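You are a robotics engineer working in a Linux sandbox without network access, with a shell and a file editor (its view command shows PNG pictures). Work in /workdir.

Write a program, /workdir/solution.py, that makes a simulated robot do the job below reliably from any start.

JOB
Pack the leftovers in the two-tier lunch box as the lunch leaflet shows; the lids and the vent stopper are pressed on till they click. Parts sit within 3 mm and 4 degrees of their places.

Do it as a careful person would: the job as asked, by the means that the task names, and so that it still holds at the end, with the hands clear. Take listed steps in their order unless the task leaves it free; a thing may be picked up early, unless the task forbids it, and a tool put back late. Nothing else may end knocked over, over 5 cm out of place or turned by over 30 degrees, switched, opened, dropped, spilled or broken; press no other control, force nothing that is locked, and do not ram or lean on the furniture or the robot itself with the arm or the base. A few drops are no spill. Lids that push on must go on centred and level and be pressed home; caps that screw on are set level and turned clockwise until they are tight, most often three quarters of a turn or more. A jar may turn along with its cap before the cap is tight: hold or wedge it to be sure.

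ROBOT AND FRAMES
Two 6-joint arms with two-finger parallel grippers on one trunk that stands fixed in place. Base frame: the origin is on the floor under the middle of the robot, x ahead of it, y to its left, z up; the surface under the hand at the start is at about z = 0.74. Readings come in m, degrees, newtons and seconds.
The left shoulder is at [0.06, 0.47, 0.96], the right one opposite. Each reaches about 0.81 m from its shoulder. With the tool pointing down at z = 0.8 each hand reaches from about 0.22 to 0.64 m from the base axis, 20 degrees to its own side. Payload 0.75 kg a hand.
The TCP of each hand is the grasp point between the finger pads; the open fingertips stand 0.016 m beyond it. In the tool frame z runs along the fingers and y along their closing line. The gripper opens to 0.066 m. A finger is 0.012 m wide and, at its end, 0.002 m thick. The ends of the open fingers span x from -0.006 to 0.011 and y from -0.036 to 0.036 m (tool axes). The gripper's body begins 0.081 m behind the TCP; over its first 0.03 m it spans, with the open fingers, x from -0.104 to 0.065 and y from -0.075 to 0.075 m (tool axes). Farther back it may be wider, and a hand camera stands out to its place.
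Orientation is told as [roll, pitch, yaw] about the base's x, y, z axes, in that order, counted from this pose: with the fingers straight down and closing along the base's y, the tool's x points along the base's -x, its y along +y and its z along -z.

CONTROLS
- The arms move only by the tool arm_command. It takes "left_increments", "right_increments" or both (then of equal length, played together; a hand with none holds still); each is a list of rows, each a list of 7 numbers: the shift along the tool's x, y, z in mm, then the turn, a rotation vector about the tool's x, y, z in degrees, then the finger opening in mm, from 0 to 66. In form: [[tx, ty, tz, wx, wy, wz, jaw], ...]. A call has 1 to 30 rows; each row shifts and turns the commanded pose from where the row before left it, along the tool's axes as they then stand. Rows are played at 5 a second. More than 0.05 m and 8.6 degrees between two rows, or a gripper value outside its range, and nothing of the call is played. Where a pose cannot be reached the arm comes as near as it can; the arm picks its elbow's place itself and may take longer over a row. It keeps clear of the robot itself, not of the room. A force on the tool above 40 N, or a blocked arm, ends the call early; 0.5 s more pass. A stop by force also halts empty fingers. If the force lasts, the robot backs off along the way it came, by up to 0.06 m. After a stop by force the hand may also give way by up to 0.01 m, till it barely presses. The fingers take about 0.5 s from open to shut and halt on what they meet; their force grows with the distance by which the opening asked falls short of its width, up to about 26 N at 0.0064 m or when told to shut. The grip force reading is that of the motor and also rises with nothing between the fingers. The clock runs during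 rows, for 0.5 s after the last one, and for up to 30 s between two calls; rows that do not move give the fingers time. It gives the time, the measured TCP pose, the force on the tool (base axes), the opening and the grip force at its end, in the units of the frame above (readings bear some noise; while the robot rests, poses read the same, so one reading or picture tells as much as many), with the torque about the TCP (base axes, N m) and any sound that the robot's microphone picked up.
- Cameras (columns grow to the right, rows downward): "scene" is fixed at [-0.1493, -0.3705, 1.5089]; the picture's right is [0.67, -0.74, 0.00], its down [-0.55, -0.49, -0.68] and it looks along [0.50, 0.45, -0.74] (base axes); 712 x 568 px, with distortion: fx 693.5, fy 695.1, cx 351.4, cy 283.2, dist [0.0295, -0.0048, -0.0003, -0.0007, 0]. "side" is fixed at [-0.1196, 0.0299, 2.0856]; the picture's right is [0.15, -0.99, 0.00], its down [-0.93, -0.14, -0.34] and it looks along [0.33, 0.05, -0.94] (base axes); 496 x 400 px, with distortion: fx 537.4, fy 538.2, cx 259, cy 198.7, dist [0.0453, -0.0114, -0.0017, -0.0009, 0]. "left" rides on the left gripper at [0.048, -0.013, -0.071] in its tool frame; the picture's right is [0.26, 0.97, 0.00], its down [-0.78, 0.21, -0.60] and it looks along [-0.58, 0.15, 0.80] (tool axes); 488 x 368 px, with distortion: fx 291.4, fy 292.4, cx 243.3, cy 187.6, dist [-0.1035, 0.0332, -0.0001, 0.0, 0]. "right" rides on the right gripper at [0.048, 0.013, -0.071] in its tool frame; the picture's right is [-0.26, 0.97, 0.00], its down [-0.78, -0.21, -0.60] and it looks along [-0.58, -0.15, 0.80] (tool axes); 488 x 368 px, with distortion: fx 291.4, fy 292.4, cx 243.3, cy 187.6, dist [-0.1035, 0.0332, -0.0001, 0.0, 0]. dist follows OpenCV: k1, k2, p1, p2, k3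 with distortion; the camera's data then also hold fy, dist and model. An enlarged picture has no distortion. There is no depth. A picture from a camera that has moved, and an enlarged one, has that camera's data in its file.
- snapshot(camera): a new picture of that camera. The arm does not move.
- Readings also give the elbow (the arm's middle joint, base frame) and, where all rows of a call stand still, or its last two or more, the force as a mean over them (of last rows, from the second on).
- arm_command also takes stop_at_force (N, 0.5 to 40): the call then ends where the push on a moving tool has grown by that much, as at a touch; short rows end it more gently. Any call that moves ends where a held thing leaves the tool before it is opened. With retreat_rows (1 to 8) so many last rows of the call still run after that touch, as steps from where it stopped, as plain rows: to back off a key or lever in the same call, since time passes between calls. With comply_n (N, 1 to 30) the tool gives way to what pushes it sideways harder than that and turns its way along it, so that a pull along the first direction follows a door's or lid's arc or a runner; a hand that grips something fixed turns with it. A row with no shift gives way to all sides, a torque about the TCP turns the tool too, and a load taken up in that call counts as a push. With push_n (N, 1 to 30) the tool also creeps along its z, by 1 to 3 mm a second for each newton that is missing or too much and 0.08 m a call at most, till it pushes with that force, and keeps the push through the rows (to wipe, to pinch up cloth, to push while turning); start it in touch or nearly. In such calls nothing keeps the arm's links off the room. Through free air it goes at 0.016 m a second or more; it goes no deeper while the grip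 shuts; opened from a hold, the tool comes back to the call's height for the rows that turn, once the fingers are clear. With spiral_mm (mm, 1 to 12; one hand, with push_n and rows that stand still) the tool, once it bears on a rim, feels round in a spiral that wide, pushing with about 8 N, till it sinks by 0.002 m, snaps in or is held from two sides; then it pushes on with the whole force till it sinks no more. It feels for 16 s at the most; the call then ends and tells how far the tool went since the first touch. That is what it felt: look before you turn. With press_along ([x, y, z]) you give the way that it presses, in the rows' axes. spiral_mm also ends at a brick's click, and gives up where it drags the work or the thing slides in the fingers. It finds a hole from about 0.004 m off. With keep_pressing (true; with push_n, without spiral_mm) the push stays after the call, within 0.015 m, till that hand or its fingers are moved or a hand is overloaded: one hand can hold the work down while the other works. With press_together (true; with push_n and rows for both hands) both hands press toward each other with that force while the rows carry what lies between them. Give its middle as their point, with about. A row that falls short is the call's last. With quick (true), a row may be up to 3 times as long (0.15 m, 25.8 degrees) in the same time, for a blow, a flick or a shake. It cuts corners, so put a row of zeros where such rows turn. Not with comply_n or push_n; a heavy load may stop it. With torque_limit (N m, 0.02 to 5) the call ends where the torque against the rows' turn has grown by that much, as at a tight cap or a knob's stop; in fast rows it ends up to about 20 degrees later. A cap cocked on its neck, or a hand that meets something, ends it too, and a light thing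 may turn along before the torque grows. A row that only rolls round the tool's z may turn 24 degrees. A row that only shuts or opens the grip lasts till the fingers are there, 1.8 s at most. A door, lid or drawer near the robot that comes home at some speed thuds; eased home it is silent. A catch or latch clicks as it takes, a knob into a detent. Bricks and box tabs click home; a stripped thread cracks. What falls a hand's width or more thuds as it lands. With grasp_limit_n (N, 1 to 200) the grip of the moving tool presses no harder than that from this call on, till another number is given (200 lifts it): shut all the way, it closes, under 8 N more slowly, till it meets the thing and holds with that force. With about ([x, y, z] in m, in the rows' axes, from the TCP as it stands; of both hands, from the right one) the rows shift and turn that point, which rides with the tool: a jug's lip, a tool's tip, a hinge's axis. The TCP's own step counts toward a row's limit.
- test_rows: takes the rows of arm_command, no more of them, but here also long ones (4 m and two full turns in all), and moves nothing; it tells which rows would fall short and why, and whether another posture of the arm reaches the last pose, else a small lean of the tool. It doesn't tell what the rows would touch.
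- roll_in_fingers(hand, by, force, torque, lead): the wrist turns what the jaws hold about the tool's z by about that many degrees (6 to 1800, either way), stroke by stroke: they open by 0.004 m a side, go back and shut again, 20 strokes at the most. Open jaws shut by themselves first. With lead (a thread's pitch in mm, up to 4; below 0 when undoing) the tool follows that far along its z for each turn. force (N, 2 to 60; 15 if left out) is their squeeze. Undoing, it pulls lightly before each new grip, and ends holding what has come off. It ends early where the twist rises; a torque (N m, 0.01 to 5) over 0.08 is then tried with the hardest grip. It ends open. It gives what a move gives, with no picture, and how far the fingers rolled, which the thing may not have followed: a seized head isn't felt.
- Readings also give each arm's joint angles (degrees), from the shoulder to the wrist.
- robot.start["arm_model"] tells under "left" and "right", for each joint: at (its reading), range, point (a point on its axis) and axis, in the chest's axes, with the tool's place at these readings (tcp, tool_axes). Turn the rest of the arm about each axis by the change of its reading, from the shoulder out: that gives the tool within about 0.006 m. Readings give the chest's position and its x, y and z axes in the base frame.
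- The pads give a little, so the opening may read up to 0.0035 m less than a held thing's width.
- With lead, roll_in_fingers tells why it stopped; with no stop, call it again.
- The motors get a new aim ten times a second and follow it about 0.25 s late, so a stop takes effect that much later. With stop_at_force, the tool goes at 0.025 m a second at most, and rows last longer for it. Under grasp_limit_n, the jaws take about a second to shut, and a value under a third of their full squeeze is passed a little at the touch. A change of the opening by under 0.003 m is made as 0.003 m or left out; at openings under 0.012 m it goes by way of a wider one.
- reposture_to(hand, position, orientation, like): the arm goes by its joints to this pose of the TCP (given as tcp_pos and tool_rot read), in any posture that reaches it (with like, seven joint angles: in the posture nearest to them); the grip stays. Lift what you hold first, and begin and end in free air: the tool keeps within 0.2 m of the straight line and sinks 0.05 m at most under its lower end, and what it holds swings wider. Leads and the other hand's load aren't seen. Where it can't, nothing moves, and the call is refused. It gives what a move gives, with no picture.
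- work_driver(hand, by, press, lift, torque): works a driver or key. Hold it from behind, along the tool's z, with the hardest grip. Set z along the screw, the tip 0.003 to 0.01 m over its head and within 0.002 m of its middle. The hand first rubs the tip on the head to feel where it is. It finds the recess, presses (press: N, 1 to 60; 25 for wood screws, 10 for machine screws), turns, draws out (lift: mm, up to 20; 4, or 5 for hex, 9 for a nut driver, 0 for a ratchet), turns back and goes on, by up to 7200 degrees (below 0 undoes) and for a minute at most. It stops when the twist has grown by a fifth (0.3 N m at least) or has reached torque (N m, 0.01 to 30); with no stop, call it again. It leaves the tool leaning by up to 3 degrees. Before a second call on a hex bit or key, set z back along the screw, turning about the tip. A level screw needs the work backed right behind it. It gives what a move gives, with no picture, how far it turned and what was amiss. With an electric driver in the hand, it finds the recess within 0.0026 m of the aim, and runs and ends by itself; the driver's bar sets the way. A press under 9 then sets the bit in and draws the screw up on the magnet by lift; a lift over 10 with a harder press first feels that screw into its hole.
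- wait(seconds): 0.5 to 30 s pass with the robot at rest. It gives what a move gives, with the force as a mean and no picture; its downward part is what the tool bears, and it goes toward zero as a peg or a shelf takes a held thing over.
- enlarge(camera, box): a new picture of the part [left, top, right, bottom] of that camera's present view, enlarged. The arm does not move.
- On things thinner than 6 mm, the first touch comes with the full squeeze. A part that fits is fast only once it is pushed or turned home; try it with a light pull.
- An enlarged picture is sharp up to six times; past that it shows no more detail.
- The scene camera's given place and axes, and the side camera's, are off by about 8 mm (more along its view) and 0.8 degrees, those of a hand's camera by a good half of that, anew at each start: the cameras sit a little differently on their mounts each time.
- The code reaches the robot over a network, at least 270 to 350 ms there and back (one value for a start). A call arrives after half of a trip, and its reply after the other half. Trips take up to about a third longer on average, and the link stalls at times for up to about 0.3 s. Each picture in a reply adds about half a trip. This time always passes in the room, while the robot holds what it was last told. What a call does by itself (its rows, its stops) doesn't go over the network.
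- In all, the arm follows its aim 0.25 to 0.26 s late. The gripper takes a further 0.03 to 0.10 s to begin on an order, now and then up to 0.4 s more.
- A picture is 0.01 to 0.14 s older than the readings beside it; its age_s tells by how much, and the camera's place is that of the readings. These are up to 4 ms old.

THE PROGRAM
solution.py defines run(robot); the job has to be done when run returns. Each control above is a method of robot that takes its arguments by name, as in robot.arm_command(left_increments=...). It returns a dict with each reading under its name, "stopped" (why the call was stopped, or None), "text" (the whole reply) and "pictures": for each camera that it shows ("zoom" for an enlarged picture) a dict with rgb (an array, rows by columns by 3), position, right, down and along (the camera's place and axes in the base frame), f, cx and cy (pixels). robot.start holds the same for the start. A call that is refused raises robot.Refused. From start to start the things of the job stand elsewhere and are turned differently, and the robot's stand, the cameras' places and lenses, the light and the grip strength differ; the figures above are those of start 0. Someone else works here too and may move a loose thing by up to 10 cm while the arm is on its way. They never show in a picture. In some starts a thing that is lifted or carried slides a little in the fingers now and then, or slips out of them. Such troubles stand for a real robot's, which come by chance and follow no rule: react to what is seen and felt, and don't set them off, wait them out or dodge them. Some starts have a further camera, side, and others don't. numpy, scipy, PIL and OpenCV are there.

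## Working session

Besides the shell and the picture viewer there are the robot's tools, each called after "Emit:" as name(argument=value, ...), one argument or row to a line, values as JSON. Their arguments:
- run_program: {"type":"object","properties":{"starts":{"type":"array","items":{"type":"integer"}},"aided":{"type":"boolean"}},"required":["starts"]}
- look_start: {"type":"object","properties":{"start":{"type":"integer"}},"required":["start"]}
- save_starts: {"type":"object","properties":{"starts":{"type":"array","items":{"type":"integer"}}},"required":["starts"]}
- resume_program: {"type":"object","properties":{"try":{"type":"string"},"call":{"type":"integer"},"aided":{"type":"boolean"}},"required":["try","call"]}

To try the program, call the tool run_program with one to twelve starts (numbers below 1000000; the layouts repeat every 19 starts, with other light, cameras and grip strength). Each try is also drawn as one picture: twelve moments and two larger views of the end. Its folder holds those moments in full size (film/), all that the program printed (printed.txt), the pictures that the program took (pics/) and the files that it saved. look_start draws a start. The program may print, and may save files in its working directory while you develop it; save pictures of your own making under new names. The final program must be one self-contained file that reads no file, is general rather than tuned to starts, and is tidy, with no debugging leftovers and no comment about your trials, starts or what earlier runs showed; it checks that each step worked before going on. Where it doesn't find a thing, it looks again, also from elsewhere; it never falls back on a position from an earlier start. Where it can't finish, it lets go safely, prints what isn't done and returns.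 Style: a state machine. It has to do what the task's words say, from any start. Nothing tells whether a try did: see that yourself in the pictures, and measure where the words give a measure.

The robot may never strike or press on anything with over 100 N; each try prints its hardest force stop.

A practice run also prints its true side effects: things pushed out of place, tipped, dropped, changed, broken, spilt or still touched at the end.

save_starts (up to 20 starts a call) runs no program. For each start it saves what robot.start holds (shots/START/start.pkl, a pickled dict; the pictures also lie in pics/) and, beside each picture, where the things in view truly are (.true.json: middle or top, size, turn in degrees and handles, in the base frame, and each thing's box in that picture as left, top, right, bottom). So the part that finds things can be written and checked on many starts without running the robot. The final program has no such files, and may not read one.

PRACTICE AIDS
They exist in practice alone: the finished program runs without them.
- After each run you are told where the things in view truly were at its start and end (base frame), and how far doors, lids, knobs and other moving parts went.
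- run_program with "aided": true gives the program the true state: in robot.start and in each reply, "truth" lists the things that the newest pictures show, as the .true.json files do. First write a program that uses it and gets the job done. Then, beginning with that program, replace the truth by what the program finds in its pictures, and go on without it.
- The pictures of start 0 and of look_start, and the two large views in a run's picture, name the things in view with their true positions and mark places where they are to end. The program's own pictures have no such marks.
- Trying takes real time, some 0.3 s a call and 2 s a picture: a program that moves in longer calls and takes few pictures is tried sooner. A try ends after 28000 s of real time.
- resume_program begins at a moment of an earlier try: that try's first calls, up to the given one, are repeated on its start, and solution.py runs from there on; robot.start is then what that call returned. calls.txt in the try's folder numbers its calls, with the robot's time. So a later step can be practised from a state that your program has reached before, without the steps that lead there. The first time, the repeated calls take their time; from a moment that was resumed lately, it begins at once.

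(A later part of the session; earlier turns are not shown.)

```bash
cd /workdir && cat src/55_scene.py src/60_planning.py
```

```text
# ---------------------------------------------------------------- the scene

INVENTORY = {POT_LID: 2, PLUM: 2, SPINACH: 2, CUP: 2, CHICKEN: 2, LOWER_TIER: 1, BOX_LID: 1, UPPER_TIER: 1, POT: 2,
             RICE: 2, DIVIDER: 2, STOPPER: 1, TRAY: 1, MAT: 1, LEAFLET: 1}
DISTINCT = (POT_LID, PLUM, SPINACH, CUP, CHICKEN, LOWER_TIER, BOX_LID)
FIXTURES = (TRAY, MAT, LEAFLET, DECK)
NEAR_EDGE = 0.15
MARGINS = {LEAFLET: 6 * MM}


class Scene:
    """What stands on the table, as far as it has been seen."""

    def __init__(self):
        self.things = [Thing(DECK, np.eye(4))]
        self.missing = [kind for kind, count in INVENTORY.items() for _ in range(count)]

    def all_of(self, *kinds):
        return [thing for thing in self.things if thing.kind in kinds]

    def packed(self):
        return [thing for thing in self.things if thing.packed]

    def add_find(self, thing):
        self.missing.remove(thing.kind)
        self.things.append(thing)

    def move_packed(self, change):
        for thing in self.packed():
            thing.pose = change @ thing.pose

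    @contextmanager
    def without(self, things):
        self.things[:] = [thing for thing in self.things if thing not in things]
        try:
            yield
        finally:
            self.things.extend(things)

    def under(self, point, own=None):
        """The topmost tray or tier that has a point over its floor, or None."""
        basins = [thing for thing in self.things if thing.kind.floor and thing is not own
                  and np.all(np.abs(apply(inverse(thing.pose), point)[:2]) < thing.kind.size[:2] / 2)
                  and thing.pose[2, 3] < point[2]]
        return max(basins, key=lambda thing: thing.pose[2, 3], default=None)

    def ground(self, point, own=None):
        basin = self.under(point, own)
        if basin is None:
            return TABLE_Z
        return basin.kind.floor + (TABLE_Z if basin.kind in FIXTURES else basin.pose[2, 3])

    def set_on_ground(self, thing, within=np.inf):
        ground = TABLE_Z if thing.kind in FIXTURES else self.ground(thing.middle, thing)
        height = thing.points[:, 2].min() - ground
        if height < within:
            thing.pose = raised(thing.pose, -height)

    def clearance(self, points, ignore=(), limit=12 * MM):
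        """Distance from each point to the nearest thing, up to limit."""
        flat = points.reshape(-1, 3)
        room = np.minimum(flat[:, 2] - TABLE_Z + FLOOR_SLACK, limit)
        low, high = flat.min(0) - 2 * limit, flat.max(0) + 2 * limit
        for thing in self.things:
            corners = thing.points
            if thing in ignore or np.any(corners.min(0) > high) or np.any(corners.max(0) < low):
                continue
            local, margin = apply(inverse(thing.pose), flat), MARGINS.get(thing.kind, 0.0)
            for least, most, offsets in thing.kind.solids:
                near = np.all((local > least - limit - margin) & (local < most + limit + margin), 1)
                room[near] = np.minimum(room[near], (local[near] @ DIRECTIONS.T - offsets).max(1) - margin)
        return room.reshape(points.shape[:-1])

    def free(self, outlines, own):
        """Which outlines, lying just over the ground, keep well away from the things and from the rims."""
        if not len(outlines):
            return np.zeros(0, bool)
        from_things = self.clearance(outlines + 20 * MM * UP, [own, *self.all_of(TRAY, MAT)], 22 * MM)
        from_small = self.clearance(outlines + 3 * MM * UP, [own, *self.all_of(TRAY, MAT)], 10 * MM)
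        from_rims = self.clearance(outlines - MM * UP, [own], 7 * MM)
        return (from_things.min(1) > 21 * MM) & (from_small.min(1) > 9 * MM) & (from_rims.min(1) > 5 * MM)

    def taken(self, thing):
        """Whether a find is only a part of something that is known already."""
        for other in self.things:
            if other.kind.colour == thing.kind.colour:
                local = apply(inverse(other.pose), thing.middle)
                if np.all(np.abs(local[:2]) < other.kind.size[:2] / 2 + 3 * MM) and abs(local[2]) < 60 * MM:
                    return True
        return False

    def locate(self, kind, views, middle=TABLE_MIDDLE, radius=TABLE_RADIUS, depth=2):
        """Things of a kind that the views show near middle, and that are not known otherwise; the surest first."""
        finds = []
        for rest in kind.rests:
            lying = tilt_of(rest) > 1
            turns = 8 if lying and not kind.period else 2 if kind.period == 2 * np.pi else 1
            wide = int(np.clip(kind.size[0] / (10 * MM), 8, 24))
            covers = self.all_of(*{MAT: (BOX_LID, UPPER_TIER, DIVIDER), LEAFLET: (TRAY, MAT)}.get(kind, ()))
            for where in patches(views, kind, rest, middle, radius, covers, float(kind is MAT))[:6]:
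                if where[0, 3] < NEAR_EDGE or self.taken(Thing(kind, where)):
                    continue
                trials = []
                for yaw in np.arange(turns) * 2 * np.pi / turns:
                    centre = apply(where, kind.middle)
                    thing = Thing(kind, pose(centre, turn(UP * yaw)) @ shifted(where, -centre))
                    quality, seen = fit(thing, views, leeway(wide, depth, 15), (wide, wide // 2, 4, 3))
                    trials.append((quality * min(1.0, 0.5 + seen) * (0.9 if lying else 1.0), thing))
                finds.append(max(trials, key=lambda trial: trial[0]))
        return sorted(finds, key=lambda find: -find[0])

    def take_stock(self, views, kinds, least=0.5):
        """Adds the things of some kinds that are missing and that the views show."""
        for kind in [kind for kind in dict.fromkeys(kinds) if kind in self.missing]:
            for quality, thing in self.locate(kind, views):
                if quality > least and kind in self.missing and not self.taken(thing):
                    self.add_find(thing)
                    self.set_on_ground(thing)

    def register(self, views, reaches):
        """Adjusts the things and the calibration of the arms to all views together."""
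        things = [thing for thing in self.things if thing.kind is not DECK]
        for thing in things:
            self.set_on_ground(thing)
        beliefs = [Belief([thing], leeway(15, 0.5 if self.all_of(TRAY, MAT)[1:] else 2, 10)) for thing in things]
        for reach in reaches:
            sightings = [Sighting(view, thing, reach) for view in views for thing in things]
            sightings = [s for s in sightings if s.seen > 0.25 and len(s.points) > 0.4 * s.visible]
            adjust(sightings, beliefs, {view.arm for view in views}, max(1.0, reach / 3), 2)


# ---------------------------------------------------------------- planning

RELEASE = 3.5 * MM  # the fingers let go with this much play
HOVER_ROOM = 14 * MM
NEAR_BODY = 0.31
RELAY_COST, BARE_TABLE_COST = 3.0, 3.0
SIGHT = np.array([0.0, -0.27, 1.0])  # a line of sight, in the camera's axes, that passes well clear of the fingers


def backed(tool, distance):
    """A tool pose, drawn back along the fingers."""
    return tool @ pose(-distance * UP)


def tool_pose(x, y, z, yaw, pitch):
    return pose((x, y, z), tool_rotation(yaw * DEG, pitch * DEG))


def parking(arm):
    return tool_pose(0.30, 0.42 * arm.outward, 1.0, -35 * arm.outward, 5)


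def release_opening(hold):
    return max(hold.width + RELEASE, 13 * MM)


class Leg:
    """One carry by one arm: the thing, taken as its twin, is set down at place.

    The last leg ends at the thing's goal. A short one only shifts it there from close by.
    """

    def __init__(self, arm, twin, grip, opening, place, cost):
        self.arm, self.twin, self.grip, self.opening, self.place, self.cost = arm, twin, grip, opening, place, cost
        self.last, self.short = True, False


class Planner:
    """Chooses arms, grips and ways."""

    def __init__(self, scene, arms):
        self.scene, self.arms = scene, arms
        # After a setback the costs are shaken by whim, so that another grip or view gets its turn.
        self.whim, self.dice = 0.0, np.random.default_rng(0)

    def room(self, tools, gap, ignore=(), load=None):
        """Least distance from the hand, and the points of its load, to the things, for each tool pose."""
        points, radii = hand_points(gap)
        if load is not None:
            points, radii = np.vstack([points, load]), np.r_[radii, np.zeros(len(load))]
        world = points @ np.swapaxes(tools[..., :3, :3], -1, -2) + tools[..., None, :3, 3]
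        return (self.scene.clearance(world, ignore, 19 * MM) - radii).min(-1)

    def make_way(self, arm):
        """Parks the other arm."""
        for other in self.arms:
            if other is not arm and norm((other.tool - parking(other))[:3, 3]) > 60 * MM:
                other.follow(self.way(other, parking(other)))

    def reaches(self, arm, target, opening):
        """Whether an arm can come down to a pose, also by the robot's own word where its body is near."""
        try:
            path = arm.line([raised(target, 80 * MM), target], 60 * MM)
        except OutOfReach:
            return False
        if target[0, 3] > NEAR_BODY:
            return True
        self.make_way(arm)
        return arm.allows(path, opening)

    def awkwardness(self, arm, tools, gap, ignore):
        """A cost for each tool pose, which is infinite where the arm cannot work from it."""
        lean = np.arccos(np.clip(-tools[..., 2, 2], -1, 1))
        wrist = tools[..., :3, 3] - arm.WRIST * tools[..., :3, 2] - arm.shoulder
        reach = np.maximum(np.linalg.norm(wrist, axis=-1), np.linalg.norm(wrist + 60 * MM * UP, axis=-1))
        roll = wrap(np.arctan2(-tools[..., 0, 1], tools[..., 1, 1]) - np.arctan2(wrist[..., 1], wrist[..., 0]))
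        cost = (lean / (20 * DEG)) ** 2 + (np.maximum(reach - 0.555, 0) / 0.025) ** 2 + (roll / (170 * DEG)) ** 4
        cost += self.whim * self.dice.random(cost.shape)
        cost[(lean > 55 * DEG) | (reach > arm.SPAN - 4 * MM) | (np.abs(roll) > 160 * DEG)] = np.inf
        possible = np.isfinite(cost)
        if possible.any():
            lifted = tools[possible] + (pose(25 * MM * UP) - np.eye(4))
            room = np.min([self.room(at, gap, ignore) for at in (tools[possible], backed(tools[possible], 50 * MM), lifted)], 0)
            cost[possible] += np.where(room > 0.3 * MM, (np.maximum(5 * MM - room, 0) / (2.5 * MM)) ** 2, np.inf)
        return cost

    def options(self, arm, kind, where, gap, ignore):
        """Tool poses and their costs for a thing at a pose, by grip and twin."""
        tools = where @ np.array(kind.twins)[None] @ np.array(kind.hold.grips)[:, None]
        return tools, self.awkwardness(arm, tools, gap, ignore)

    def picks(self, arm, kind, where, ignore):
        """Like options, with a wide or else a narrow opening, which is returned too."""
        wide, narrow = min(WIDE_OPEN, kind.hold.width + 14 * MM), release_opening(kind.hold) + 2 * MM
        tools, costs = self.options(arm, kind, where, wide, ignore)
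        tight = self.options(arm, kind, where, narrow, ignore)[1] + 1.5 if costs.max() > 1.5 else costs
        return tools, np.minimum(costs, tight), np.where(costs <= tight, wide, narrow)

    def places(self, arm, kind, where, ignore):
        opening = release_opening(kind.hold)
        tools, costs = self.options(arm, kind, where, opening, ignore)
        return tools, costs, np.full(costs.shape, opening)

    def best_leg(self, arm, kind, picks, places, bound=np.inf):
        """The cheapest pair of a pick and a place with the same grip, or None if none costs less than bound."""
        while True:
            totals = picks[1].min(1) + places[1].min(1)
            grip = totals.argmin()
            if totals[grip] >= bound:
                return None
            pick, place = (grip, picks[1][grip].argmin()), (grip, places[1][grip].argmin())
            if not self.reaches(arm, picks[0][pick], picks[2][pick]):
                picks[1][pick] = np.inf
            elif not self.reaches(arm, places[0][place], places[2][place]):
                places[1][place] = np.inf
            else:
                return Leg(arm, kind.twins[pick[1]], kind.hold.grips[grip], picks[2][pick],
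                           places[0][place] @ inverse(kind.hold.grips[grip]), totals[grip])

    def spots(self, thing, arms, goal, count=2):
        """Free places, well apart, where a thing can be left for some arms; best on the tray or the mat."""
        scene, kind = self.scene, thing.kind
        known = np.vstack([other.points[:, :2] for other in scene.things if other.kind not in (DECK, LEAFLET)])
        border = cv2.convexHull(known.astype(np.float32))
        grid = product(*(np.arange(low, high, 15 * MM) for low, high in zip(known.min(0), known.max(0))))
        ranked = []
        for x, y in grid:
            reach = max(norm(arm.shoulder[:2] - (x, y)) for arm in arms)
            if reach < 0.68 and cv2.pointPolygonTest(border, (x, y), True) > kind.size[0] / 2:
                basin = scene.under((x, y, 1.0), thing)
                if basin is None or basin.kind in FIXTURES:
                    cost = max(reach, 0.52) + 0.05 * norm(thing.middle[:2] - (x, y))
                    ranked.append((cost, x, y, scene.ground((x, y, 1.0), thing)))
        ranked.sort()
        outline = kind.bulk * (1, 1, 0) + 5 * MM * UP
        found = []
        for yaw in yaw_of(goal) + np.arange(0, kind.period or 0.1, np.pi / 4):
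            wheres = np.array([flat_pose(x, y, z, yaw) for _, x, y, z in ranked]).reshape(-1, 4, 4)
            points = outline @ wheres[:, :3, :3].transpose(0, 2, 1) + wheres[:, None, :3, 3]
            wheres = wheres[scene.free(points, thing)]
            bare = wheres[:, 2, 3] < TABLE_Z + MM
            for group in (wheres[~bare], wheres[bare]):
                for _ in range(count):
                    found += list(group[:1])
                    group = group[np.linalg.norm((group - group[:1])[:, :2, 3], axis=1) > 40 * MM]
        return found

    def plan(self, thing, goal, bed=()):
        """The next leg that takes a thing toward its goal, or None. The fingers may touch the things in bed."""
        kind, ignore = thing.kind, [thing]
        picks = {arm: self.picks(arm, kind, thing.pose, ignore) for arm in self.arms}
        places = {arm: self.places(arm, kind, goal, [thing, *bed]) for arm in self.arms}
        upright = tilt_of(thing.pose) < 30 * DEG
        legs = [self.best_leg(arm, kind, picks[arm], places[arm]) for arm in self.arms if upright]
        best = min(filter(None, legs), key=lambda leg: leg.cost, default=None)
        for first, second in product(self.arms, repeat=2):
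            least = picks[first][1].min() + places[second][1].min() + RELAY_COST
            for spot in self.spots(thing, (first, second), goal) if least < (best.cost if best else np.inf) else ():
                toll = RELAY_COST + BARE_TABLE_COST * (spot[2, 3] < TABLE_Z + MM)
                bound = (best.cost if best else np.inf) - toll
                if least - RELAY_COST >= bound:
                    continue
                onward = self.best_leg(second, kind, self.picks(second, kind, spot, ignore), places[second],
                                       bound - picks[first][1].min())
                leg = onward and self.best_leg(first, kind, picks[first], self.places(first, kind, spot, ignore),
                                               bound - onward.cost)
                if leg:
                    best, leg.last = leg, False
                    leg.cost += onward.cost + toll
        return best

    def touch(self, thing):
        """The best arm to press a thing home, and the tool's pose in the thing's frame."""
        kind, choices = thing.kind, []
        grips = (np.array(kind.twins)[None] @ np.array(kind.press.grips)[:, None]).reshape(-1, 4, 4)
        for arm in self.arms:
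            costs = self.awkwardness(arm, thing.pose @ grips, kind.press.gap, self.scene.all_of(kind))
            choices += [(cost, arm, grip) for cost, grip in zip(costs, grips) if cost < np.inf]
        for _, arm, grip in sorted(choices, key=lambda choice: choice[0]):
            if self.reaches(arm, thing.pose @ grip, kind.press.gap):
                return arm, grip
        raise OutOfReach()

    def vantages(self, point, distance, count):
        """The nearer arm, and tool poses in which its camera looks down on a point from different sides."""
        arm = min(self.arms, key=lambda arm: norm(arm.shoulder - point))
        tools = np.array([pose(rotation=tool_rotation(yaw * DEG, pitch * DEG))
                          for yaw in range(-180, 180, 15) for pitch in range(-30, 25, 6)])
        cameras = tools @ arm.mount
        sights = cameras[:, :3, :3] @ SIGHT / norm(SIGHT)
        tools[:, :3, 3] = point - distance * sights - cameras[:, :3, 3]
        costs = self.awkwardness(arm, tools, WIDE_OPEN, ()) + (np.arccos(-sights[:, 2]) / (15 * DEG)) ** 2 / count ** 2
        chosen = []
        for tool in tools[costs.argsort()[:np.isfinite(costs).sum()]]:
            apart = all(abs(wrap(yaw_of(tool) - yaw_of(other))) > 70 * DEG for other in chosen)
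            if len(chosen) < count and apart and self.reaches(arm, tool, WIDE_OPEN):
                chosen.append(tool)
        if not chosen:
            raise OutOfReach()
        return arm, chosen

    def hover(self, tool, gap, load):
        """The lowest pose straight above a tool pose from which on the hand and its load stay well clear."""
        return self.first_clear([raised(tool, height) for height in np.arange(0, 160, 2) * MM], gap, load)

    def stand_off(self, tool):
        """Likewise along the fingers, for the empty hand at any opening."""
        return self.first_clear([backed(tool, back) for back in np.arange(24, 160, 4) * MM], WIDE_OPEN, TIP[None])

    def afar(self, tool, load):
        """A pose well back from a tool pose, for a first view of the place."""
        tools = np.array([backed(tool, 110 * MM), backed(tool, 70 * MM), raised(tool, 60 * MM)])
        return tools[np.minimum(self.room(tools, WIDE_OPEN, load=load), 9 * MM).argmax()]

    def first_clear(self, tools, gap, load):
        near = self.room(np.array(tools), gap, self.scene.all_of(DECK, LEAFLET), load) < HOVER_ROOM
        return tools[min(len(tools) - 1, np.flatnonzero(near).max(initial=-1) + 1)]

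    def way(self, arm, target):
        """Joint readings that take the hand and its load over all things to a pose."""
        load = arm.load_points
        points = np.vstack([hand_points(WIDE_OPEN)[0], *([load] if arm.load else [])])
        skyline = max(thing.points[:, 2].max() for thing in self.scene.things if thing.kind not in FIXTURES)
        ways = []
        for inward, lift in product((0.0, 0.1, -0.08), (22 * MM, 60 * MM)):
            ends = [raised(end, max(0.0, skyline + lift - apply(end, points)[:, 2].min())) for end in (arm.tool, target)]
            corners = [ends[0], *(shifted(end, (-inward, 0, 0)) for end in ends if inward), ends[1]]
            try:
                rise, whole = len(arm.line(corners[:1], 35 * MM)), arm.line([*corners, target], 35 * MM)
                across = whole[max(0, rise - 2):len(arm.line(corners, 35 * MM))]
            except OutOfReach:
                continue
            room = self.room(np.array([arm.true_tool(q) for q in across]), WIDE_OPEN, load=load).min()
            if room > 8 * MM:
                return whole
            ways.append((room, whole))
        room, whole = max(ways, key=lambda way: way[0], default=(-1.0, None))
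        if room < 0:
            raise OutOfReach()
        return whole
```

```bash
cd /workdir && cat src/20_arm.py && cat dev/j.py dev/oracle.py dev/rec.py dev/a1.py
```

```text
# ---------------------------------------------------------------- arms

WIDE_OPEN = 66 * MM


class Interrupted(Exception):
    """A move of an arm ended before its last row."""

    def __init__(self, arm, reason):
        super().__init__(reason)
        self.arm = arm


class OutOfReach(Exception):
    """The arm cannot follow a line."""


class Arm:
    """One arm: its kinematics, the errors of its readings and the play of its joints.

    Poses are true poses in the base frame, that is, corrected by the calibration.
    """

    JOINTS = [0, 1, 3, 4, 5, 6]
    LINK_MASSES = (0.8, 0.3, 0.4, 0.15, 0.6)
    LEVERS = np.array([0.5, 0.5, 0.35, 0.2, 0.2, 0.06])
    # A joint rests at its command less the sag, give or take the play. Both grow with its load (per N m).
    SAG = np.radians([[0.0, -1.39, -0.34, 0.0, 0.0, 0.0], [0.0, -0.175, -0.11, -0.5, -0.5, 0.0]])
    PLAY = np.radians([[0.12, 1.12, 0.46, 0.16, 0.27, 0.16], [0.0, 0.095, 0.06, 0.0, 0.0, 0.0]])
    STIFFNESS = np.array([3.0, 3.1, 6.5, 1.2, 1.5, 1.0]) / DEG  # N m per radian by which a joint is led
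    WRIST, SPAN = 0.2, 0.597  # from the wrist to the TCP, and from the shoulder to the wrist at most
    # Spread of the calibration: joint zeros, sag per N m, camera shift, camera turn.
    ERROR_SPREAD = np.r_[[2.5 * DEG] * 6, 0.15 * DEG, 0.2 * DEG, 1.0 * DEG, 1.0 * DEG,
                         3 * MM, 3 * MM, 8 * MM, [0.5 * DEG] * 3]
    LOCAL_SPREAD = np.r_[0.2, 0.2, 0.25, 0.35, 0.35, 0.35, np.zeros(10)] * DEG

    def __init__(self, robot, side):
        self.robot, self.side = robot, side
        start = robot.start
        model = start["arm_model"][side]
        chest = np.array(start["chest position"])
        self.zero = np.radians(model["at"])[self.JOINTS]
        self.limits = np.radians(model["range"])[self.JOINTS]
        self.points = np.array(model["point"])[self.JOINTS] + chest
        axes = np.array(model["axis"])[self.JOINTS]
        self.axes = axes / np.linalg.norm(axes, axis=1)[:, None]
        self.home = pose(np.array(model["tcp"]) + chest, nearest_rotation(np.array(model["tool_axes"]).T))
        self.shoulder = self.points[1]
        self.error, self.expected, self.spread = np.zeros(16), np.zeros(16), self.ERROR_SPREAD.copy()
        # What each joint has lately needed beyond its usual lead, moving down (row 0) and up (row 1).
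        self.trim = np.zeros((2, 6))
        self.jaw, self.clicked = WIDE_OPEN, False
        self.balance = np.ones(3, np.float32)
        self.take(start)
        self.mount = inverse(self.read) @ camera_pose(start["pictures"][side])
        self.command = self.read
        self.outward = np.sign(self.shoulder[1])
        self.surveyed = self.error
        self.load, self.held = None, None  # the thing in the fingers, and its pose in the tool frame

    # -- kinematics

    def chain(self, q):
        """Tool pose, and a point and the direction of each joint's axis."""
        frame = np.eye(4)
        points, axes = np.empty((6, 3)), np.empty((6, 3))
        for i in range(6):
            points[i] = apply(frame, self.points[i])
            axes[i] = frame[:3, :3] @ self.axes[i]
            spin = turn(self.axes[i] * (q[i] - self.zero[i]))
            frame = frame @ pose(self.points[i] - spin @ self.points[i], spin)
        return frame @ self.home, points, axes

    def jacobian(self, q):
        tool, points, axes = self.chain(q)
        return tool, np.vstack([np.cross(axes, tool[:3, 3] - points).T, axes.T])

    def solve(self, target, seed):
        """Joint angles near seed for a tool pose, or None where there are none."""
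        q = np.array(seed, float)
        for _ in range(40):
            tool, jacobian = self.jacobian(q)
            miss = difference(tool, target)
            if np.abs(miss).max() < 1e-6:
                return q
            step = np.linalg.solve(jacobian.T @ jacobian + 1e-7 * np.eye(6), jacobian.T @ miss)
            q += step * min(1.0, 0.4 / np.abs(step).max())
        return None

    def gravity(self, q):
        """Torque of the arm's weight on the shoulder, elbow, forearm and wrist."""
        tool, points, axes = self.chain(q)
        centres = np.vstack([(points[1:5] + points[2:6]) / 2, apply(tool, (-0.01, 0, -0.11))])
        weights = -9.81 * np.outer(self.LINK_MASSES, UP)
        torque = [np.cross(centres[j - 1:] - points[j], weights[j - 1:]).sum(0) @ axes[j] for j in range(1, 5)]
        return np.array(torque) - (7.0, 3.3, 0.0, 0.0)

    @staticmethod
    def joint_error(error, gravity):
        return error[:6] + np.r_[0.0, error[6:10] * gravity, 0.0]

    def true_tool(self, q):
        return self.chain(q + self.joint_error(self.error, self.gravity(q)))[0]

    def true_camera(self, q, gravity, error):
        return self.chain(q + self.joint_error(error, gravity))[0] @ self.mount @ small_pose(error[10:])

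    def camera_levers(self, q, gravity):
        """How the camera shifts and turns with each part of the calibration."""
        camera, points, axes = self.chain(q + self.joint_error(self.error, gravity))
        camera = camera @ self.mount @ small_pose(self.error[10:])
        joints = np.vstack([np.cross(axes, camera[:3, 3] - points).T, axes.T])
        return np.hstack([joints, joints[:, 1:5] * gravity, np.kron(np.eye(2), camera[:3, :3])])

    def joints_for(self, target, seed):
        """Readings at which the tool truly has the pose target, or None."""
        q = self.solve(target, seed)
        return None if q is None else q - self.joint_error(self.error, self.gravity(q))

    def take(self, reply):
        side = self.side
        self.read = pose(reply[side + "_tcp_pos"], tool_rotation(*np.radians(reply[side + "_tool_rot"])[::-1]))
        angles = np.radians(reply[side + "_joint angles"])[self.JOINTS]
        solved = self.solve(self.read, angles)
        self.q = solved if solved is not None and np.abs(solved - angles).max() < 2 * DEG else angles
        self.gap = reply[side + "_finger_gap"]
        self.force = np.array(reply[side + "_ft_force"])
        self.clicked |= any(sound in str(reply.get("heard")) for sound in ("snap", "click"))

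    @property
    def tool(self):
        return self.true_tool(self.q)

    @property
    def holding(self):
        width = self.load.kind.hold.width
        return max(0.3 * width, width - 8 * MM) < self.gap < width + 6 * MM

    @property
    def load_points(self):
        return apply(self.held, self.load.kind.bulk) if self.load else None

    # -- moving

    def rows_to(self, commands, jaw):
        """Rows that lead through commanded poses, and the pose in which they end."""
        rows, last = [], self.command
        for command in commands:
            step = inverse(last) @ command
            shift, spin = np.round(step[:3, 3] / MM, 1), np.round(rotvec_of(step[:3, :3]) / DEG, 2)
            rows.append([*shift.tolist(), *spin.tolist(), round(float(np.clip(jaw / MM, 0, 66)), 1)])
            last = last @ pose(shift * MM, turn(spin * DEG))
        return {self.side + "_increments": rows}, last

    def play(self, commands, **options):
        """Plays a list of commanded poses, one row each."""
        for first in range(0, len(commands), 30):
            rows, self.command = self.rows_to(commands[first:first + 30], self.jaw)
            reply = self.robot.arm_command(**rows, **options)
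            self.take(reply)
            if reply["stopped"]:
                raise Interrupted(self, reply["stopped"])

    def aim_for(self, q, sense=np.zeros(6)):
        """Commanded joints that take the arm to q, each joint coming up (1), down (-1) or resting (0)."""
        load = np.r_[0.0, self.gravity(q), 0.0]
        sag, play = self.SAG[0] + self.SAG[1] * load, self.PLAY[0] + self.PLAY[1] * load
        return q + sag + sense * play + np.select([sense < 0, sense > 0], self.trim, self.trim.mean(0))

    def follow(self, path, still=0.15 * MM, **options):
        """Moves through joint readings, leading each joint across its play, and slackens at the end."""
        before, aims = self.q, []
        sense = np.zeros(6)
        for q in path:
            moving = np.abs(q - before) * self.LEVERS > still
            sense = np.where(moving, np.sign(q - before), sense)
            before = np.where(moving, q, before)
            aims.append(self.aim_for(q, sense))
        aims += [aims[-1], aims[-1], self.aim_for(path[-1])]
        commands, last = [], self.command
        for aim in aims:
            command = self.chain(aim)[0]
            gap = difference(last, command)
            parts = int(max(norm(gap[:3]) / 0.048, norm(gap[3:]) / (8.3 * DEG))) + 1
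            commands += [blend(last, command, (i + 1) / parts) for i in range(parts)]
            last = command
        self.play(commands, **options)
        led = np.array([sense < 0, sense > 0])
        self.trim = np.clip(self.trim + 0.4 * led * (path[-1] - self.q), -0.35 * DEG, 0.35 * DEG)

    def within_limits(self, q):
        return bool(np.all((q > self.limits[:, 0] + 3 * DEG) & (q < self.limits[:, 1] - 3 * DEG)) and q[4] > 8 * DEG)

    def within_reach(self, target):
        """A pose, drawn in toward the shoulder if it lies too far out."""
        wrist = apply(target, -self.WRIST * UP) - self.shoulder
        share = np.sqrt(max(self.SPAN ** 2 - wrist[2] ** 2, 0.01)) / norm(wrist[:2])
        return shifted(target, min(0.0, share - 1) * wrist * (1, 1, 0))

    def stretch(self, start, target, q, step):
        """Joint readings along a straight line, or None where the arm cannot follow it."""
        gap = difference(start, target)
        count = int(max(norm(gap[:3]) / step, norm(gap[3:]) / (7.5 * DEG))) + 1
        path = []
        for share in np.arange(1, count + 1) / count:
            q = self.joints_for(self.within_reach(blend(start, target, share)), q)
            if q is None or not self.within_limits(q):
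                return None
            path.append(q)
        return path

    def line(self, targets, step):
        """Joint readings through targets; turns the long way round where the wrist needs it."""
        path, here = [self.q], self.tool
        for target in targets:
            part = self.stretch(here, target, path[-1], step)
            if part is None:
                middle = blend(here, target, 0.5)
                middle[:3, :3] = turn(UP * np.pi) @ middle[:3, :3]
                first = self.stretch(here, middle, path[-1], step)
                second = first and self.stretch(middle, target, first[-1], step)
                if not second:
                    raise OutOfReach()
                part = first + second
            path += part
            here = target
        if norm((path[-1] - path[-2]) * self.LEVERS) > 8 * MM:
            path.insert(-1, 0.25 * path[-2] + 0.75 * path[-1])
        return path[1:]

    def allows(self, path, opening):
        """Whether the robot says that the arm gets to the end of a path."""
        path = path[::-(len(path) // 8 + 1)][::-1]
        rows, _ = self.rows_to([self.chain(self.aim_for(q))[0] for q in path], opening)
        return f"{len(path)} (row" not in self.robot.test_rows(**rows)["text"]

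    def move(self, *targets, step=30 * MM, **options):
        self.trim *= 0.6
        self.follow(self.line(targets, step), **options)

    def settle(self, target, tolerance=0.6 * MM, tries=5):
        """Corrects what friction has left of the error; returns the rest of it."""
        goal = self.joints_for(target, self.q)
        for attempt in range(tries + 1):
            miss = difference(self.tool, target)
            size = max(norm(miss[:2]), 0.7 * abs(miss[2]), 0.06 * norm(miss[3:]))
            if size < tolerance * (1 + 0.15 * attempt) or attempt == tries:
                return size
            self.follow([goal], still=0.6 * tolerance)

    def push(self, q, forces):
        """Presses straight down from the posture q with one force after the other, by leading each joint."""
        lead = -self.jacobian(q)[1][2] / self.STIFFNESS
        self.play([self.chain(self.aim_for(q) + lead * force)[0] for force in forces])

    def reposture(self, target):
        """Moves by the joints; this also makes the commanded pose known again."""
        q = self.joints_for(target, self.q)
        command = self.chain(self.aim_for(q))[0]
        position, angles = np.round(command[:3, 3], 4), np.round(angles_of(command[:3, :3]), 1)
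        self.take(self.robot.reposture_to(hand=self.side, position=position.tolist(), orientation=angles.tolist(),
                                          like=np.insert(q / DEG, 2, 0.0).tolist()))
        self.command = pose(position, tool_rotation(*np.radians(angles)[::-1]))

    def regain(self, rise):
        """Goes straight up after a move that was cut short, and takes up the commanded pose again."""
        self.command = self.read
        self.play([raised(self.read, rise * share) for share in np.arange(1, 7) / 6])
        self.reposture(self.tool)

    def fingers(self, opening, rows=2, **options):
        self.jaw = opening
        self.play([self.command] * rows, **options)


def camera_pose(picture):
    axes = np.column_stack([picture["right"], picture["down"], picture["along"]])
    return pose(picture["position"], nearest_rotation(axes))
import os, traceback
os.makedirs('ov',exist_ok=True)
KN={'lower lunch box tier':LOWER_TIER,'upper lunch box tier':UPPER_TIER,'divider':DIVIDER,'leftover chicken piece':CHICKEN,'leftover spinach clump':SPINACH,'rice ball':RICE,'sauce pot':POT,'fluted cup':CUP,'small plum':PLUM}
KINDS={k.name:k for k in [*INVENTORY,DECK,SEALED_POT]}
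def fmt(d): return '(%.1f %.1f %.1f|%.1f %.1f %.1f)'%(*(d[:3]*1e3),*(d[3:]/DEG))
def overlay(v,things,name,scale=1.5):
    im=(v.rgb[:,:,::-1]**.8*255).astype(np.uint8).copy(); scale*=488/im.shape[1]
    im=cv2.resize(im,None,fx=scale,fy=scale,interpolation=cv2.INTER_CUBIC)
    for t in things:
        if t.kind in (DECK,LEAFLET) or t.covered: continue
        for p in outline(v,t.kind,t.pose,6/scale*1.5)[1]:
            if abs(p).max()<2000: cv2.circle(im,tuple(int(round(x)) for x in ((p+.5)*scale-.5)*8),7,(0,0,255) if t is not v.arm.load else (255,0,0),-1,cv2.LINE_AA,3)
    cv2.putText(im,name,(3,14),0,.5,(0,0,0),3); cv2.putText(im,name,(3,14),0,.5,(255,255,255),1)
    cv2.imwrite('ov/%s.jpg'%name.split()[0],im,[1,88])
def wrapm(cls,name,after,before=None):
    old=getattr(cls,name)
    def new(*a,**k):
        if before: before(*a,**k)
        r=old(*a,**k)
        if after: after(r,*a,**k)
        return r
    new.__name__=name
    setattr(cls,name,new)
J=[None]
def plain(t): return (t.kind.name,t.pose.copy(),t.packed,t.covered,t.inspected)
def arm_data(a): return {k:np.copy(getattr(a,k)) for k in ('error','surveyed','expected','spread','trim','command','jaw','balance','mount','q','gap')}
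def before_begin(eyes,arm,doubts,error=None):
    job=J[0]; T=eyes.scene.things
    job.robot.series.append(dict(state=job.state_name,step=len(STEPS)-len(job.todo),n=job.robot.n,side=arm.side,arm=arm_data(arm),things=[plain(t) for t in T],doubts={T.index(t):d for t,d in doubts.items() if t in T},error=error,
        thing=T.index(job.thing) if job.thing in T else None,box=T.index(job.box) if job.box in T else None,far=job.far_row,load=arm.load and (arm.load.kind.name,arm.held.copy()),looks=[]))
wrapm(Eyes,'begin',None,before_begin)
def after_look(r,eyes,part=WHOLE):
    arm=eyes.arm; v=eyes.views[-1]; n=eyes.robot.n; job=J[0]
    job.robot.series[-1]['looks'].append(dict(n=n,pic=eyes.robot.pics,q=arm.q.copy(),gap=arm.gap,truth=eyes.robot.log[-1][2].get('truth')))
    overlay(v,eyes.scene.things+([arm.load] if arm.load else []),'%04d %s %s'%(n,job.state_name,job.thing.kind.name if job.thing else ''))
    d=difference(arm.chain(v.q+arm.joint_error(arm.surveyed,v.load))[0],arm.true_tool(v.q))
    S=[Sighting(v,t,3) for t in eyes.scene.things if t.kind not in FIXTURES and not t.covered]; S=[s for s in S if s.visible>10]
    mine=[s for s in S if s.thing is job.thing or s.thing is job.box or s.agreeing()<.5*s.visible]
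    dbg('  look',n,'cal',fmt(d),'box',fmt(eyes.beliefs[-1].offset),' '.join('%s:%d/%d'%(s.thing.kind.name[:3],s.agreeing(),s.visible) for s in mine),'+%d'%(len(S)-len(mine)))
wrapm(Eyes,'look',after_look)
def rel(job,t=None):
    r=inverse(job.box.pose)@(t or job.thing).pose; return '%s yaw %.1f'%(np.round(r[:3,3]*1e3,1),wrap(yaw_of(r),np.pi/2)/DEG if (t or job.thing).kind.period else 0)
def after_load(r,eyes,view):
    a=view.arm; dbg('  load q%.2f seen%.2f'%r,fmt(difference(inverse(J[0].leg.grip),a.held)),'gap %.1f'%(a.gap*1e3))
wrapm(Eyes,'fit_load',after_load)
wrapm(Eyes,'misses',lambda r,eyes,t: r and dbg('  MISSES',t.kind.name,'%.2f %.2f'%agreement([Sighting(eyes.views[-1],t,3)]),t.middle*1e3,[u['centre'] for u in eyes.robot.truth or [] if KN.get(u['name']) is t.kind]))
wrapm(Arm,'push',lambda r,arm,q,forces: dbg('  push',arm.robot.n,'%.0f'%forces[-1],fmt(difference(arm.true_tool(q),arm.tool)),'z %.1f'%(arm.tool[2,3]*1e3),'F',arm.force))
wrapm(Arm,'settle',lambda r,arm,target,*a,**k: dbg('  settle',arm.robot.n,fmt(difference(target,arm.tool)),'F',arm.force))
wrapm(Job,'lower',lambda r,job,tool,entry: dbg('  lower' if r else '  JAM',job.robot.n,'entry %.0f'%(entry*1e3),fmt(difference(tool,job.arm.tool)),'F',job.arm.force))
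wrapm(Job,'setback',lambda r,job,remedy: dbg('  SETBACK',job.setbacks,job.state_name,job.todo and job.step.kind.name,'->',r.__name__,'call',job.robot.n))
def after_take(r,arm,reply):
    if reply.get('stopped'): dbg('  STOPPED',reply['stopped'])
    if reply.get('heard'): dbg('  HEARD',arm.robot.n,reply['heard'])
wrapm(Arm,'take',after_take)
def truth_rel(job,t=None):
    tr=job.robot.truth or []; t=t or job.thing
    for b in tr:
        if KN.get(b['name']) in (LOWER_TIER,UPPER_TIER): job.true_box[KN[b['name']]]=b
    b=job.true_box.get(LOWER_TIER if job.box.kind is LOWER_TIER else UPPER_TIER); kind=POT if t.kind is SEALED_POT else t.kind
    c=[u for u in tr if KN.get(u['name']) is kind]
    if not b or not c: return ''
    u=min(c,key=lambda u:norm(np.array(u['centre'])-t.middle)); B=flat_pose(*b['centre'][:2],b['centre'][2]-.027,b['yaw']*DEG)
    if B[:3,0]@job.box.pose[:3,0]<0: B=B@flat_pose(0,0,0,np.pi)
    return 'TRUE %s yaw %.0f tilt %s'%(np.round(apply(inverse(B),[*u['centre'][:2],u['centre'][2]-kind.size[2]/2])*1e3,1),wrap(u['yaw']*DEG-yaw_of(B),np.pi/2)/DEG if kind.period else 0,u['tilt'])
def state_hook(name):
    old=getattr(Job,name)
    def new(job):
        job.state_name=name; c0=_time.process_time()
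        if name=='choose':
            T=job.scene.things
            if job.box and not job.setbacks: job.robot.saves.append(dict(n=job.robot.n,step=len(STEPS)-len(job.todo),things=[plain(t) for t in T],missing=[k.name for k in job.scene.missing],arms=[arm_data(a) for a in job.arms],box=T.index(job.box),far=job.far_row))
        else: dbg('>',name,job.step.kind.name if job.todo else '','call',job.robot.n,'t=%.0f'%(_time.time()-job.robot.t0))
        if name=='tick_off': dbg('  RESULT',job.thing.kind.name,rel(job),truth_rel(job),'corr',job.corrections,'setb',job.setbacks)
        try: nxt=old(job)
        except (Interrupted,OutOfReach,job.robot.Refused) as e: dbg('  EXC',type(e).__name__,e,[f.name for f in traceback.extract_tb(e.__traceback__) if f.name!='new']); raise
        if name=='survey': dbg('  missing',[k.name for k in job.scene.missing])
        if name=='plan' and job.leg: l=job.leg; tool=job.destination()@l.grip; dbg('  leg',l.arm.side,'last' if l.last else 'relay','cost %.1f'%l.cost,'pick',angles_of((job.thing.pose@l.twin@l.grip)[:3,:3]),'place',tool[:3,3]*1e3,angles_of(tool[:3,:3]),'open %.0f'%(l.opening*1e3),'cpu %.1f'%(_time.process_time()-c0))
        if name=='grasp': dbg('  gap %.1f'%(job.leg.arm.gap*1e3),job.leg.arm.load and fmt(difference(inverse(job.leg.grip),job.leg.arm.held)))
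        if name=='check' and nxt.__name__!='tick_off': dbg('  OFF',job.thing.kind.name,rel(job),truth_rel(job))
        if name=='check': dbg('  others',*('%s %s %s;'%(t.kind.name[:3],rel(job,t)[:-8],truth_rel(job,t)[5:-12]) for t in job.scene.packed() if t is not job.box and not t.covered and norm((inverse(job.box.pose)@t.pose)[:2,3])>.02 and norm(np.abs((inverse(job.box.pose)@t.pose)[:2,3])-(.051,.031))>.002))
        return nxt
    new.__name__=name; setattr(Job,name,new)
for _n in 'survey sweep search find_box claim_box choose plan preview approach grasp carry set_down release press check tick_off recover dropped put_back let_go finish report'.split():
    if hasattr(Job,_n): state_hook(_n)
def new_job(robot):
    job=J[0]=Job(robot); job.true_box={}; return job
LIMITS[:]=[2400,5200]
_misses=Eyes.misses
def misses(eyes,t):
    r=_misses(eyes,t); job=J[0]; kind=POT if t.kind is SEALED_POT else t.kind
    c=[np.array(u['centre']) for u in eyes.robot.truth or [] if KN.get(u['name']) is kind]
    if r and c and job.setbacks<6:
        d=min(norm((u-t.middle)[:2]) for u in c)
        if d<.011: dbg('  OVERRULED',t.kind.name,'%.1f'%(d*1e3)); return False
    if r and not c and job.setbacks>=2 and kind not in KN.values(): dbg('  OVERRULED blind',t.kind.name); return False
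    return r
Eyes.misses=misses
_check=Job.check
def check(job):
    if job.corrections>=2: job.corrections=4
    return _check(job)
check.__name__='check'; Job.check=check
import pickle, time as _time
LIMITS=[2600,4200]
class Recorder:
    def __init__(s,robot):
        s._r=robot; s.start=robot.start; s.Refused=robot.Refused; s.log=[]; s.n=0; s.pics=0; s.truth=robot.start.get('truth'); s.t0=_time.time(); s.series=[]; s.saves=[]
    def __getattr__(s,name):
        def call(**k):
            if s.n>LIMITS[0] or _time.time()-s.t0>LIMITS[1]: raise SystemError('dev cap')
            try: r=getattr(s._r,name)(**k)
            except s.Refused as e: dbg('  REFUSED',name,e); raise
            s.n+=1; s.pics+=bool(r.get('pictures'))
            if r.get('truth'): s.truth=r['truth']
            s.log.append((name,k,{a:b for a,b in r.items() if a!='pictures'},bool(r.get('pictures'))))
            return r
        return call
    def save(s): pickle.dump((s.start,s.log),open('log.pkl','wb')); pickle.dump(s.series,open('series.pkl','wb')); pickle.dump(s.saves,open('saves.pkl','wb'))
LOGF=open('dev.txt','w')
def dbg(*a):
    print(*a,file=LOGF,flush=True)
np.set_printoptions(precision=2,suppress=True,linewidth=220)
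def run(robot):
    robot=Recorder(robot)
    try: exp(robot)
    finally: robot.save()
def exp(robot):
    new_job(robot).run()
```

```bash
cd /workdir && cat w/series.py w/ed1.py; ls w | head -100; ls runs | tail -15; ls runs/021_start7; tail -30 runs/021_start7/dev.txt | cut -c1-220
```

```text
"""Offline replay of look series saved by dev/j.py."""
from data import *
KINDS={k.name:k for k in [*INVENTORY,DECK,SEALED_POT]}
def thing_of(p):
    t=Thing(KINDS[p[0]],p[1].copy()); t.packed,t.covered,t.inspected=p[2:5]; return t
class Run:
    def __init__(s,run):
        s.run=run; s.start,s.log=pickle.load(open(run+'/log.pkl','rb')); s.series=pickle.load(open(run+'/series.pkl','rb'))
        s.files=[f for f in sorted(glob.glob(run+'/pics/*.png'),key=lambda f:int(os.path.basename(f).split('_')[0])) if not os.path.basename(f).startswith('000')]
        r=R(); r.start=s.start; s.robot=r; s.arms={k:Arm(r,k) for k in('left','right')}
    def pic(s,i):
        f=s.files[i-1]; j=json.load(open(f[:-3]+'json')); j['rgb']=cv2.imread(f)[:,:,::-1].copy(); return j
    def setup(s,S):
        arm=s.arms[S['side']]
        for k,v in S['arm'].items(): setattr(arm,k,np.copy(v) if v.ndim else float(v))
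        sc=Scene(); sc.things[:]=[thing_of(p) for p in S['things']]; sc.missing=[]
        arm.load,arm.held=(Thing(KINDS[S['load'][0]],np.eye(4)),S['load'][1].copy()) if S['load'] else (None,None)
        e=Eyes(s.robot,sc); T=sc.things
        s.box=T[S['box']] if S['box'] is not None else None; s.thing=arm.load or (T[S['thing']] if S['thing'] is not None else None)
        return arm,sc,e,{T[i]:d for i,d in S['doubts'].items()}
    def replay(s,S,error=None,doubts=None):
        arm,sc,e,d=s.setup(S); e.begin(arm,doubts(s,d) if doubts else d,S['error'] if error is None else error)
        for l in S['looks']:
            arm.q,arm.gap=l['q'],l['gap']; e.picture=lambda a,part=None: s.pic(l['pic']); e.look(); yield e,l
def true_pose(truth,t,near=None):
    kind=POT if t.kind is SEALED_POT else t.kind
    c=[u for u in truth or [] if KN.get(u['name']) is kind]
    if not c: return None
    u=min(c,key=lambda u:norm(np.array(u['centre'])-t.middle))
    if norm(np.array(u['centre'])-t.middle)>.03: return None
    yaw=u['yaw']*DEG+(np.pi/2 if kind is DIVIDER else 0)
    yaw=yaw_of(t.pose)+wrap(yaw-yaw_of(t.pose),np.pi) if kind.period else yaw_of(t.pose)
    return flat_pose(*u['centre'][:2],u['centre'][2]-kind.size[2]/2,yaw)
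import re
def sub(f,a,b,n=1):
    p='/workdir/src/'+f; s=open(p).read(); assert s.count(a)>=1,(f,a); assert n==0 or s.count(a)==n,(f,a,s.count(a)); open(p,'w').write(s.replace(a,b))
a.png
b.png
base.py
boot.py
c.png
col.py
cu.py
data.py
ed1.py
ed2.py
fing.py
fing2.py
fr.py
fr2.py
fr3.py
fr4.py
fr5.py
fr6.py
fr7.py
leaf0.png
leaf1.png
leaf2.png
lib.py
mont.py
mos.py
o1
o2
ov.py
p10.png
p11.png
p12.png
p13.png
p2.png
p3.png
p4.png
p5.png
p6.png
p7.png
p8.png
p9.png
panel.py
panels.json
par.sh
planes.py
plot.py
q10.png
q11.png
q12.png
q13.png
q14.png
q2.png
q3.png
q4.png
q5.png
q6.png
q7.png
q8.png
q9.png
rect.py
series.py
shp.py
sim.py
study.py
study2.py
study3.py
t1.py
t10.py
t11.py
t12.py
t13.py
t14.py
t15.py
t16.py
t17.py
t18.py
t19.py
t2.py
t20.py
t21.py
t22.py
t23.py
t24.py
t25.py
t26.py
t27.py
t28.py
t3.py
t30.py
t31.py
t32.py
t33.py
t34.py
t4.py
t5.py
t6.py
t7.py
t8.py
t9.py
019_start2
019_start5
019_start6
019_start8
020_start0
021_start0
021_start11
021_start12
021_start13
021_start16
021_start2
021_start3
021_start4
021_start7
021_start9
calls.txt
dev.txt
film
film.png
ov
pics
printed.txt
solution.py
> search plum call 781 t=1851
  look 783 cal (-0.5 -0.1 -1.4|0.3 0.0 -0.1) box (0.6 0.9 0.0|-0.0 0.0 -0.2) flu:0/44 upp:86/137 +3
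  look 785 cal (0.1 -0.4 -1.8|-0.1 0.1 -0.0) box (0.9 -0.6 0.0|0.0 0.0 -0.1) div:32/82 flu:0/44 upp:73/94 +2
  look 787 cal (-0.9 -0.3 -1.6|0.1 0.2 0.1) box (-0.8 0.5 0.0|-0.0 0.0 -0.0) flu:0/44 flu:1/18 upp:16/66 +4
  SETBACK 3 choose plum -> sweep call 787
> sweep plum call 787 t=1879
  EXC OutOfReach  ['sweep', 'tour', 'move', 'line']
  SETBACK 4 sweep plum -> recover call 807
> recover plum call 807 t=1959
  SETBACK 5 choose plum -> search call 811
> search plum call 811 t=1969
  look 813 cal (-1.1 0.6 -3.8|0.3 0.6 -0.0) box (-1.2 0.6 0.0|-0.0 -0.0 -0.1) flu:0/44 upp:52/139 +4
  look 815 cal (-0.5 0.4 -1.4|-0.2 0.5 0.3) box (-0.3 0.1 0.0|-0.0 -0.0 0.2) flu:0/44 upp:70/126 +4
  look 817 cal (-0.5 0.2 -1.7|-0.1 0.3 0.1) box (0.0 -0.0 0.0|-0.0 -0.0 0.2) flu:0/45 flu:13/38 upp:49/87 +4
  SETBACK 6 choose plum -> sweep call 817
> sweep plum call 817 t=1991
  SETBACK 7 choose plum -> search call 854
> search plum call 854 t=2142
  look 856 cal (-0.1 0.4 -4.5|0.2 0.4 -0.2) box (0.5 -0.4 0.0|0.0 -0.0 -0.5) div:40/87 flu:0/45 upp:53/102 +3
  look 858 cal (0.1 0.3 -2.4|-0.0 0.2 0.1) box (1.2 0.2 0.0|0.0 -0.0 -0.3) clo:1/11 flu:0/44 flu:8/23 upp:40/107 +3
  look 860 cal (-0.2 -0.2 -1.7|0.0 0.1 0.0) box (1.1 0.2 0.0|0.0 0.0 -0.4) flu:5/47 flu:5/39 upp:33/70 +3
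  SETBACK 8 choose plum -> search call 860
> search plum call 860 t=2163
  look 862 cal (-0.4 -0.4 -1.4|-0.0 0.1 0.0) box (0.2 -0.1 0.0|-0.0 0.0 0.2) flu:0/46 flu:10/28 upp:56/105 +3
  look 865 cal (-0.2 -0.3 -1.2|-0.0 0.2 0.0) box (0.2 -0.0 0.0|0.0 -0.0 0.2) div:1/32 flu:0/47 upp:108/152 +3
  look 867 cal (-0.3 0.2 -1.4|0.0 0.3 0.2) box (-0.4 0.3 0.0|0.0 0.0 0.2) flu:0/41 upp:17/111 +4
  SETBACK 9 choose plum -> sweep call 867
> sweep plum call 867 t=2186
  HEARD 869 thud, thud
> plan plum call 904 t=2268
```

```bash
cd /workdir && cat runs/021_start7/printed.txt | tail; tail -5 runs/021_start7/calls.txt | cut -c1-200; grep -n "plum" runs/021_start7/dev.txt | head -60 | cut -c1-230; free -m; nproc; df -h /workdir | tail -1
```

```text
900 1780.8 s arm_command
901 1781.1 s enlarge
902 1786.9 s arm_command
903 1787.2 s enlarge
904 1789.8 s arm_command
561:> plan plum call 712 t=1669
563:> approach plum call 715 t=1676
566:> grasp plum call 719 t=1685
570:> carry plum call 728 t=1703
575:> set_down plum call 732 t=1717
579:> release plum call 736 t=1727
580:> plan plum call 739 t=1731
582:> preview plum call 741 t=1736
585:> approach plum call 745 t=1745
588:> grasp plum call 749 t=1752
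592:> carry plum call 756 t=1764
597:> set_down plum call 760 t=1777
601:> release plum call 769 t=1801
602:> check plum call 772 t=1818
605:  MISSES plum 0.00 1.00 [455.29 165.49 815.2 ] [[0.413, 0.243, 1.008], [0.513, -0.146, 0.759]]
606:  SETBACK 1 check plum -> search call 775
607:  OFF plum [51.  28.6 11.2] yaw 0.0 TRUE [-18.9 -16.4 205.1] yaw 0 tilt 11
609:> search plum call 775 t=1827
613:  SETBACK 2 choose plum -> search call 781
614:> search plum call 781 t=1851
618:  SETBACK 3 choose plum -> sweep call 787
619:> sweep plum call 787 t=1879
621:  SETBACK 4 sweep plum -> recover call 807
622:> recover plum call 807 t=1959
623:  SETBACK 5 choose plum -> search call 811
624:> search plum call 811 t=1969
628:  SETBACK 6 choose plum -> sweep call 817
629:> sweep plum call 817 t=1991
630:  SETBACK 7 choose plum -> search call 854
631:> search plum call 854 t=2142
635:  SETBACK 8 choose plum -> search call 860
636:> search plum call 860 t=2163
640:  SETBACK 9 choose plum -> sweep call 867
641:> sweep plum call 867 t=2186
643:> plan plum call 904 t=2268
               total        used        free      shared  buff/cache   available
Mem:            3984         373        3363          13         480        3611
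Swap:              0           0           0
2
/dev/vda        252G  3.6G   78G   5% /
```

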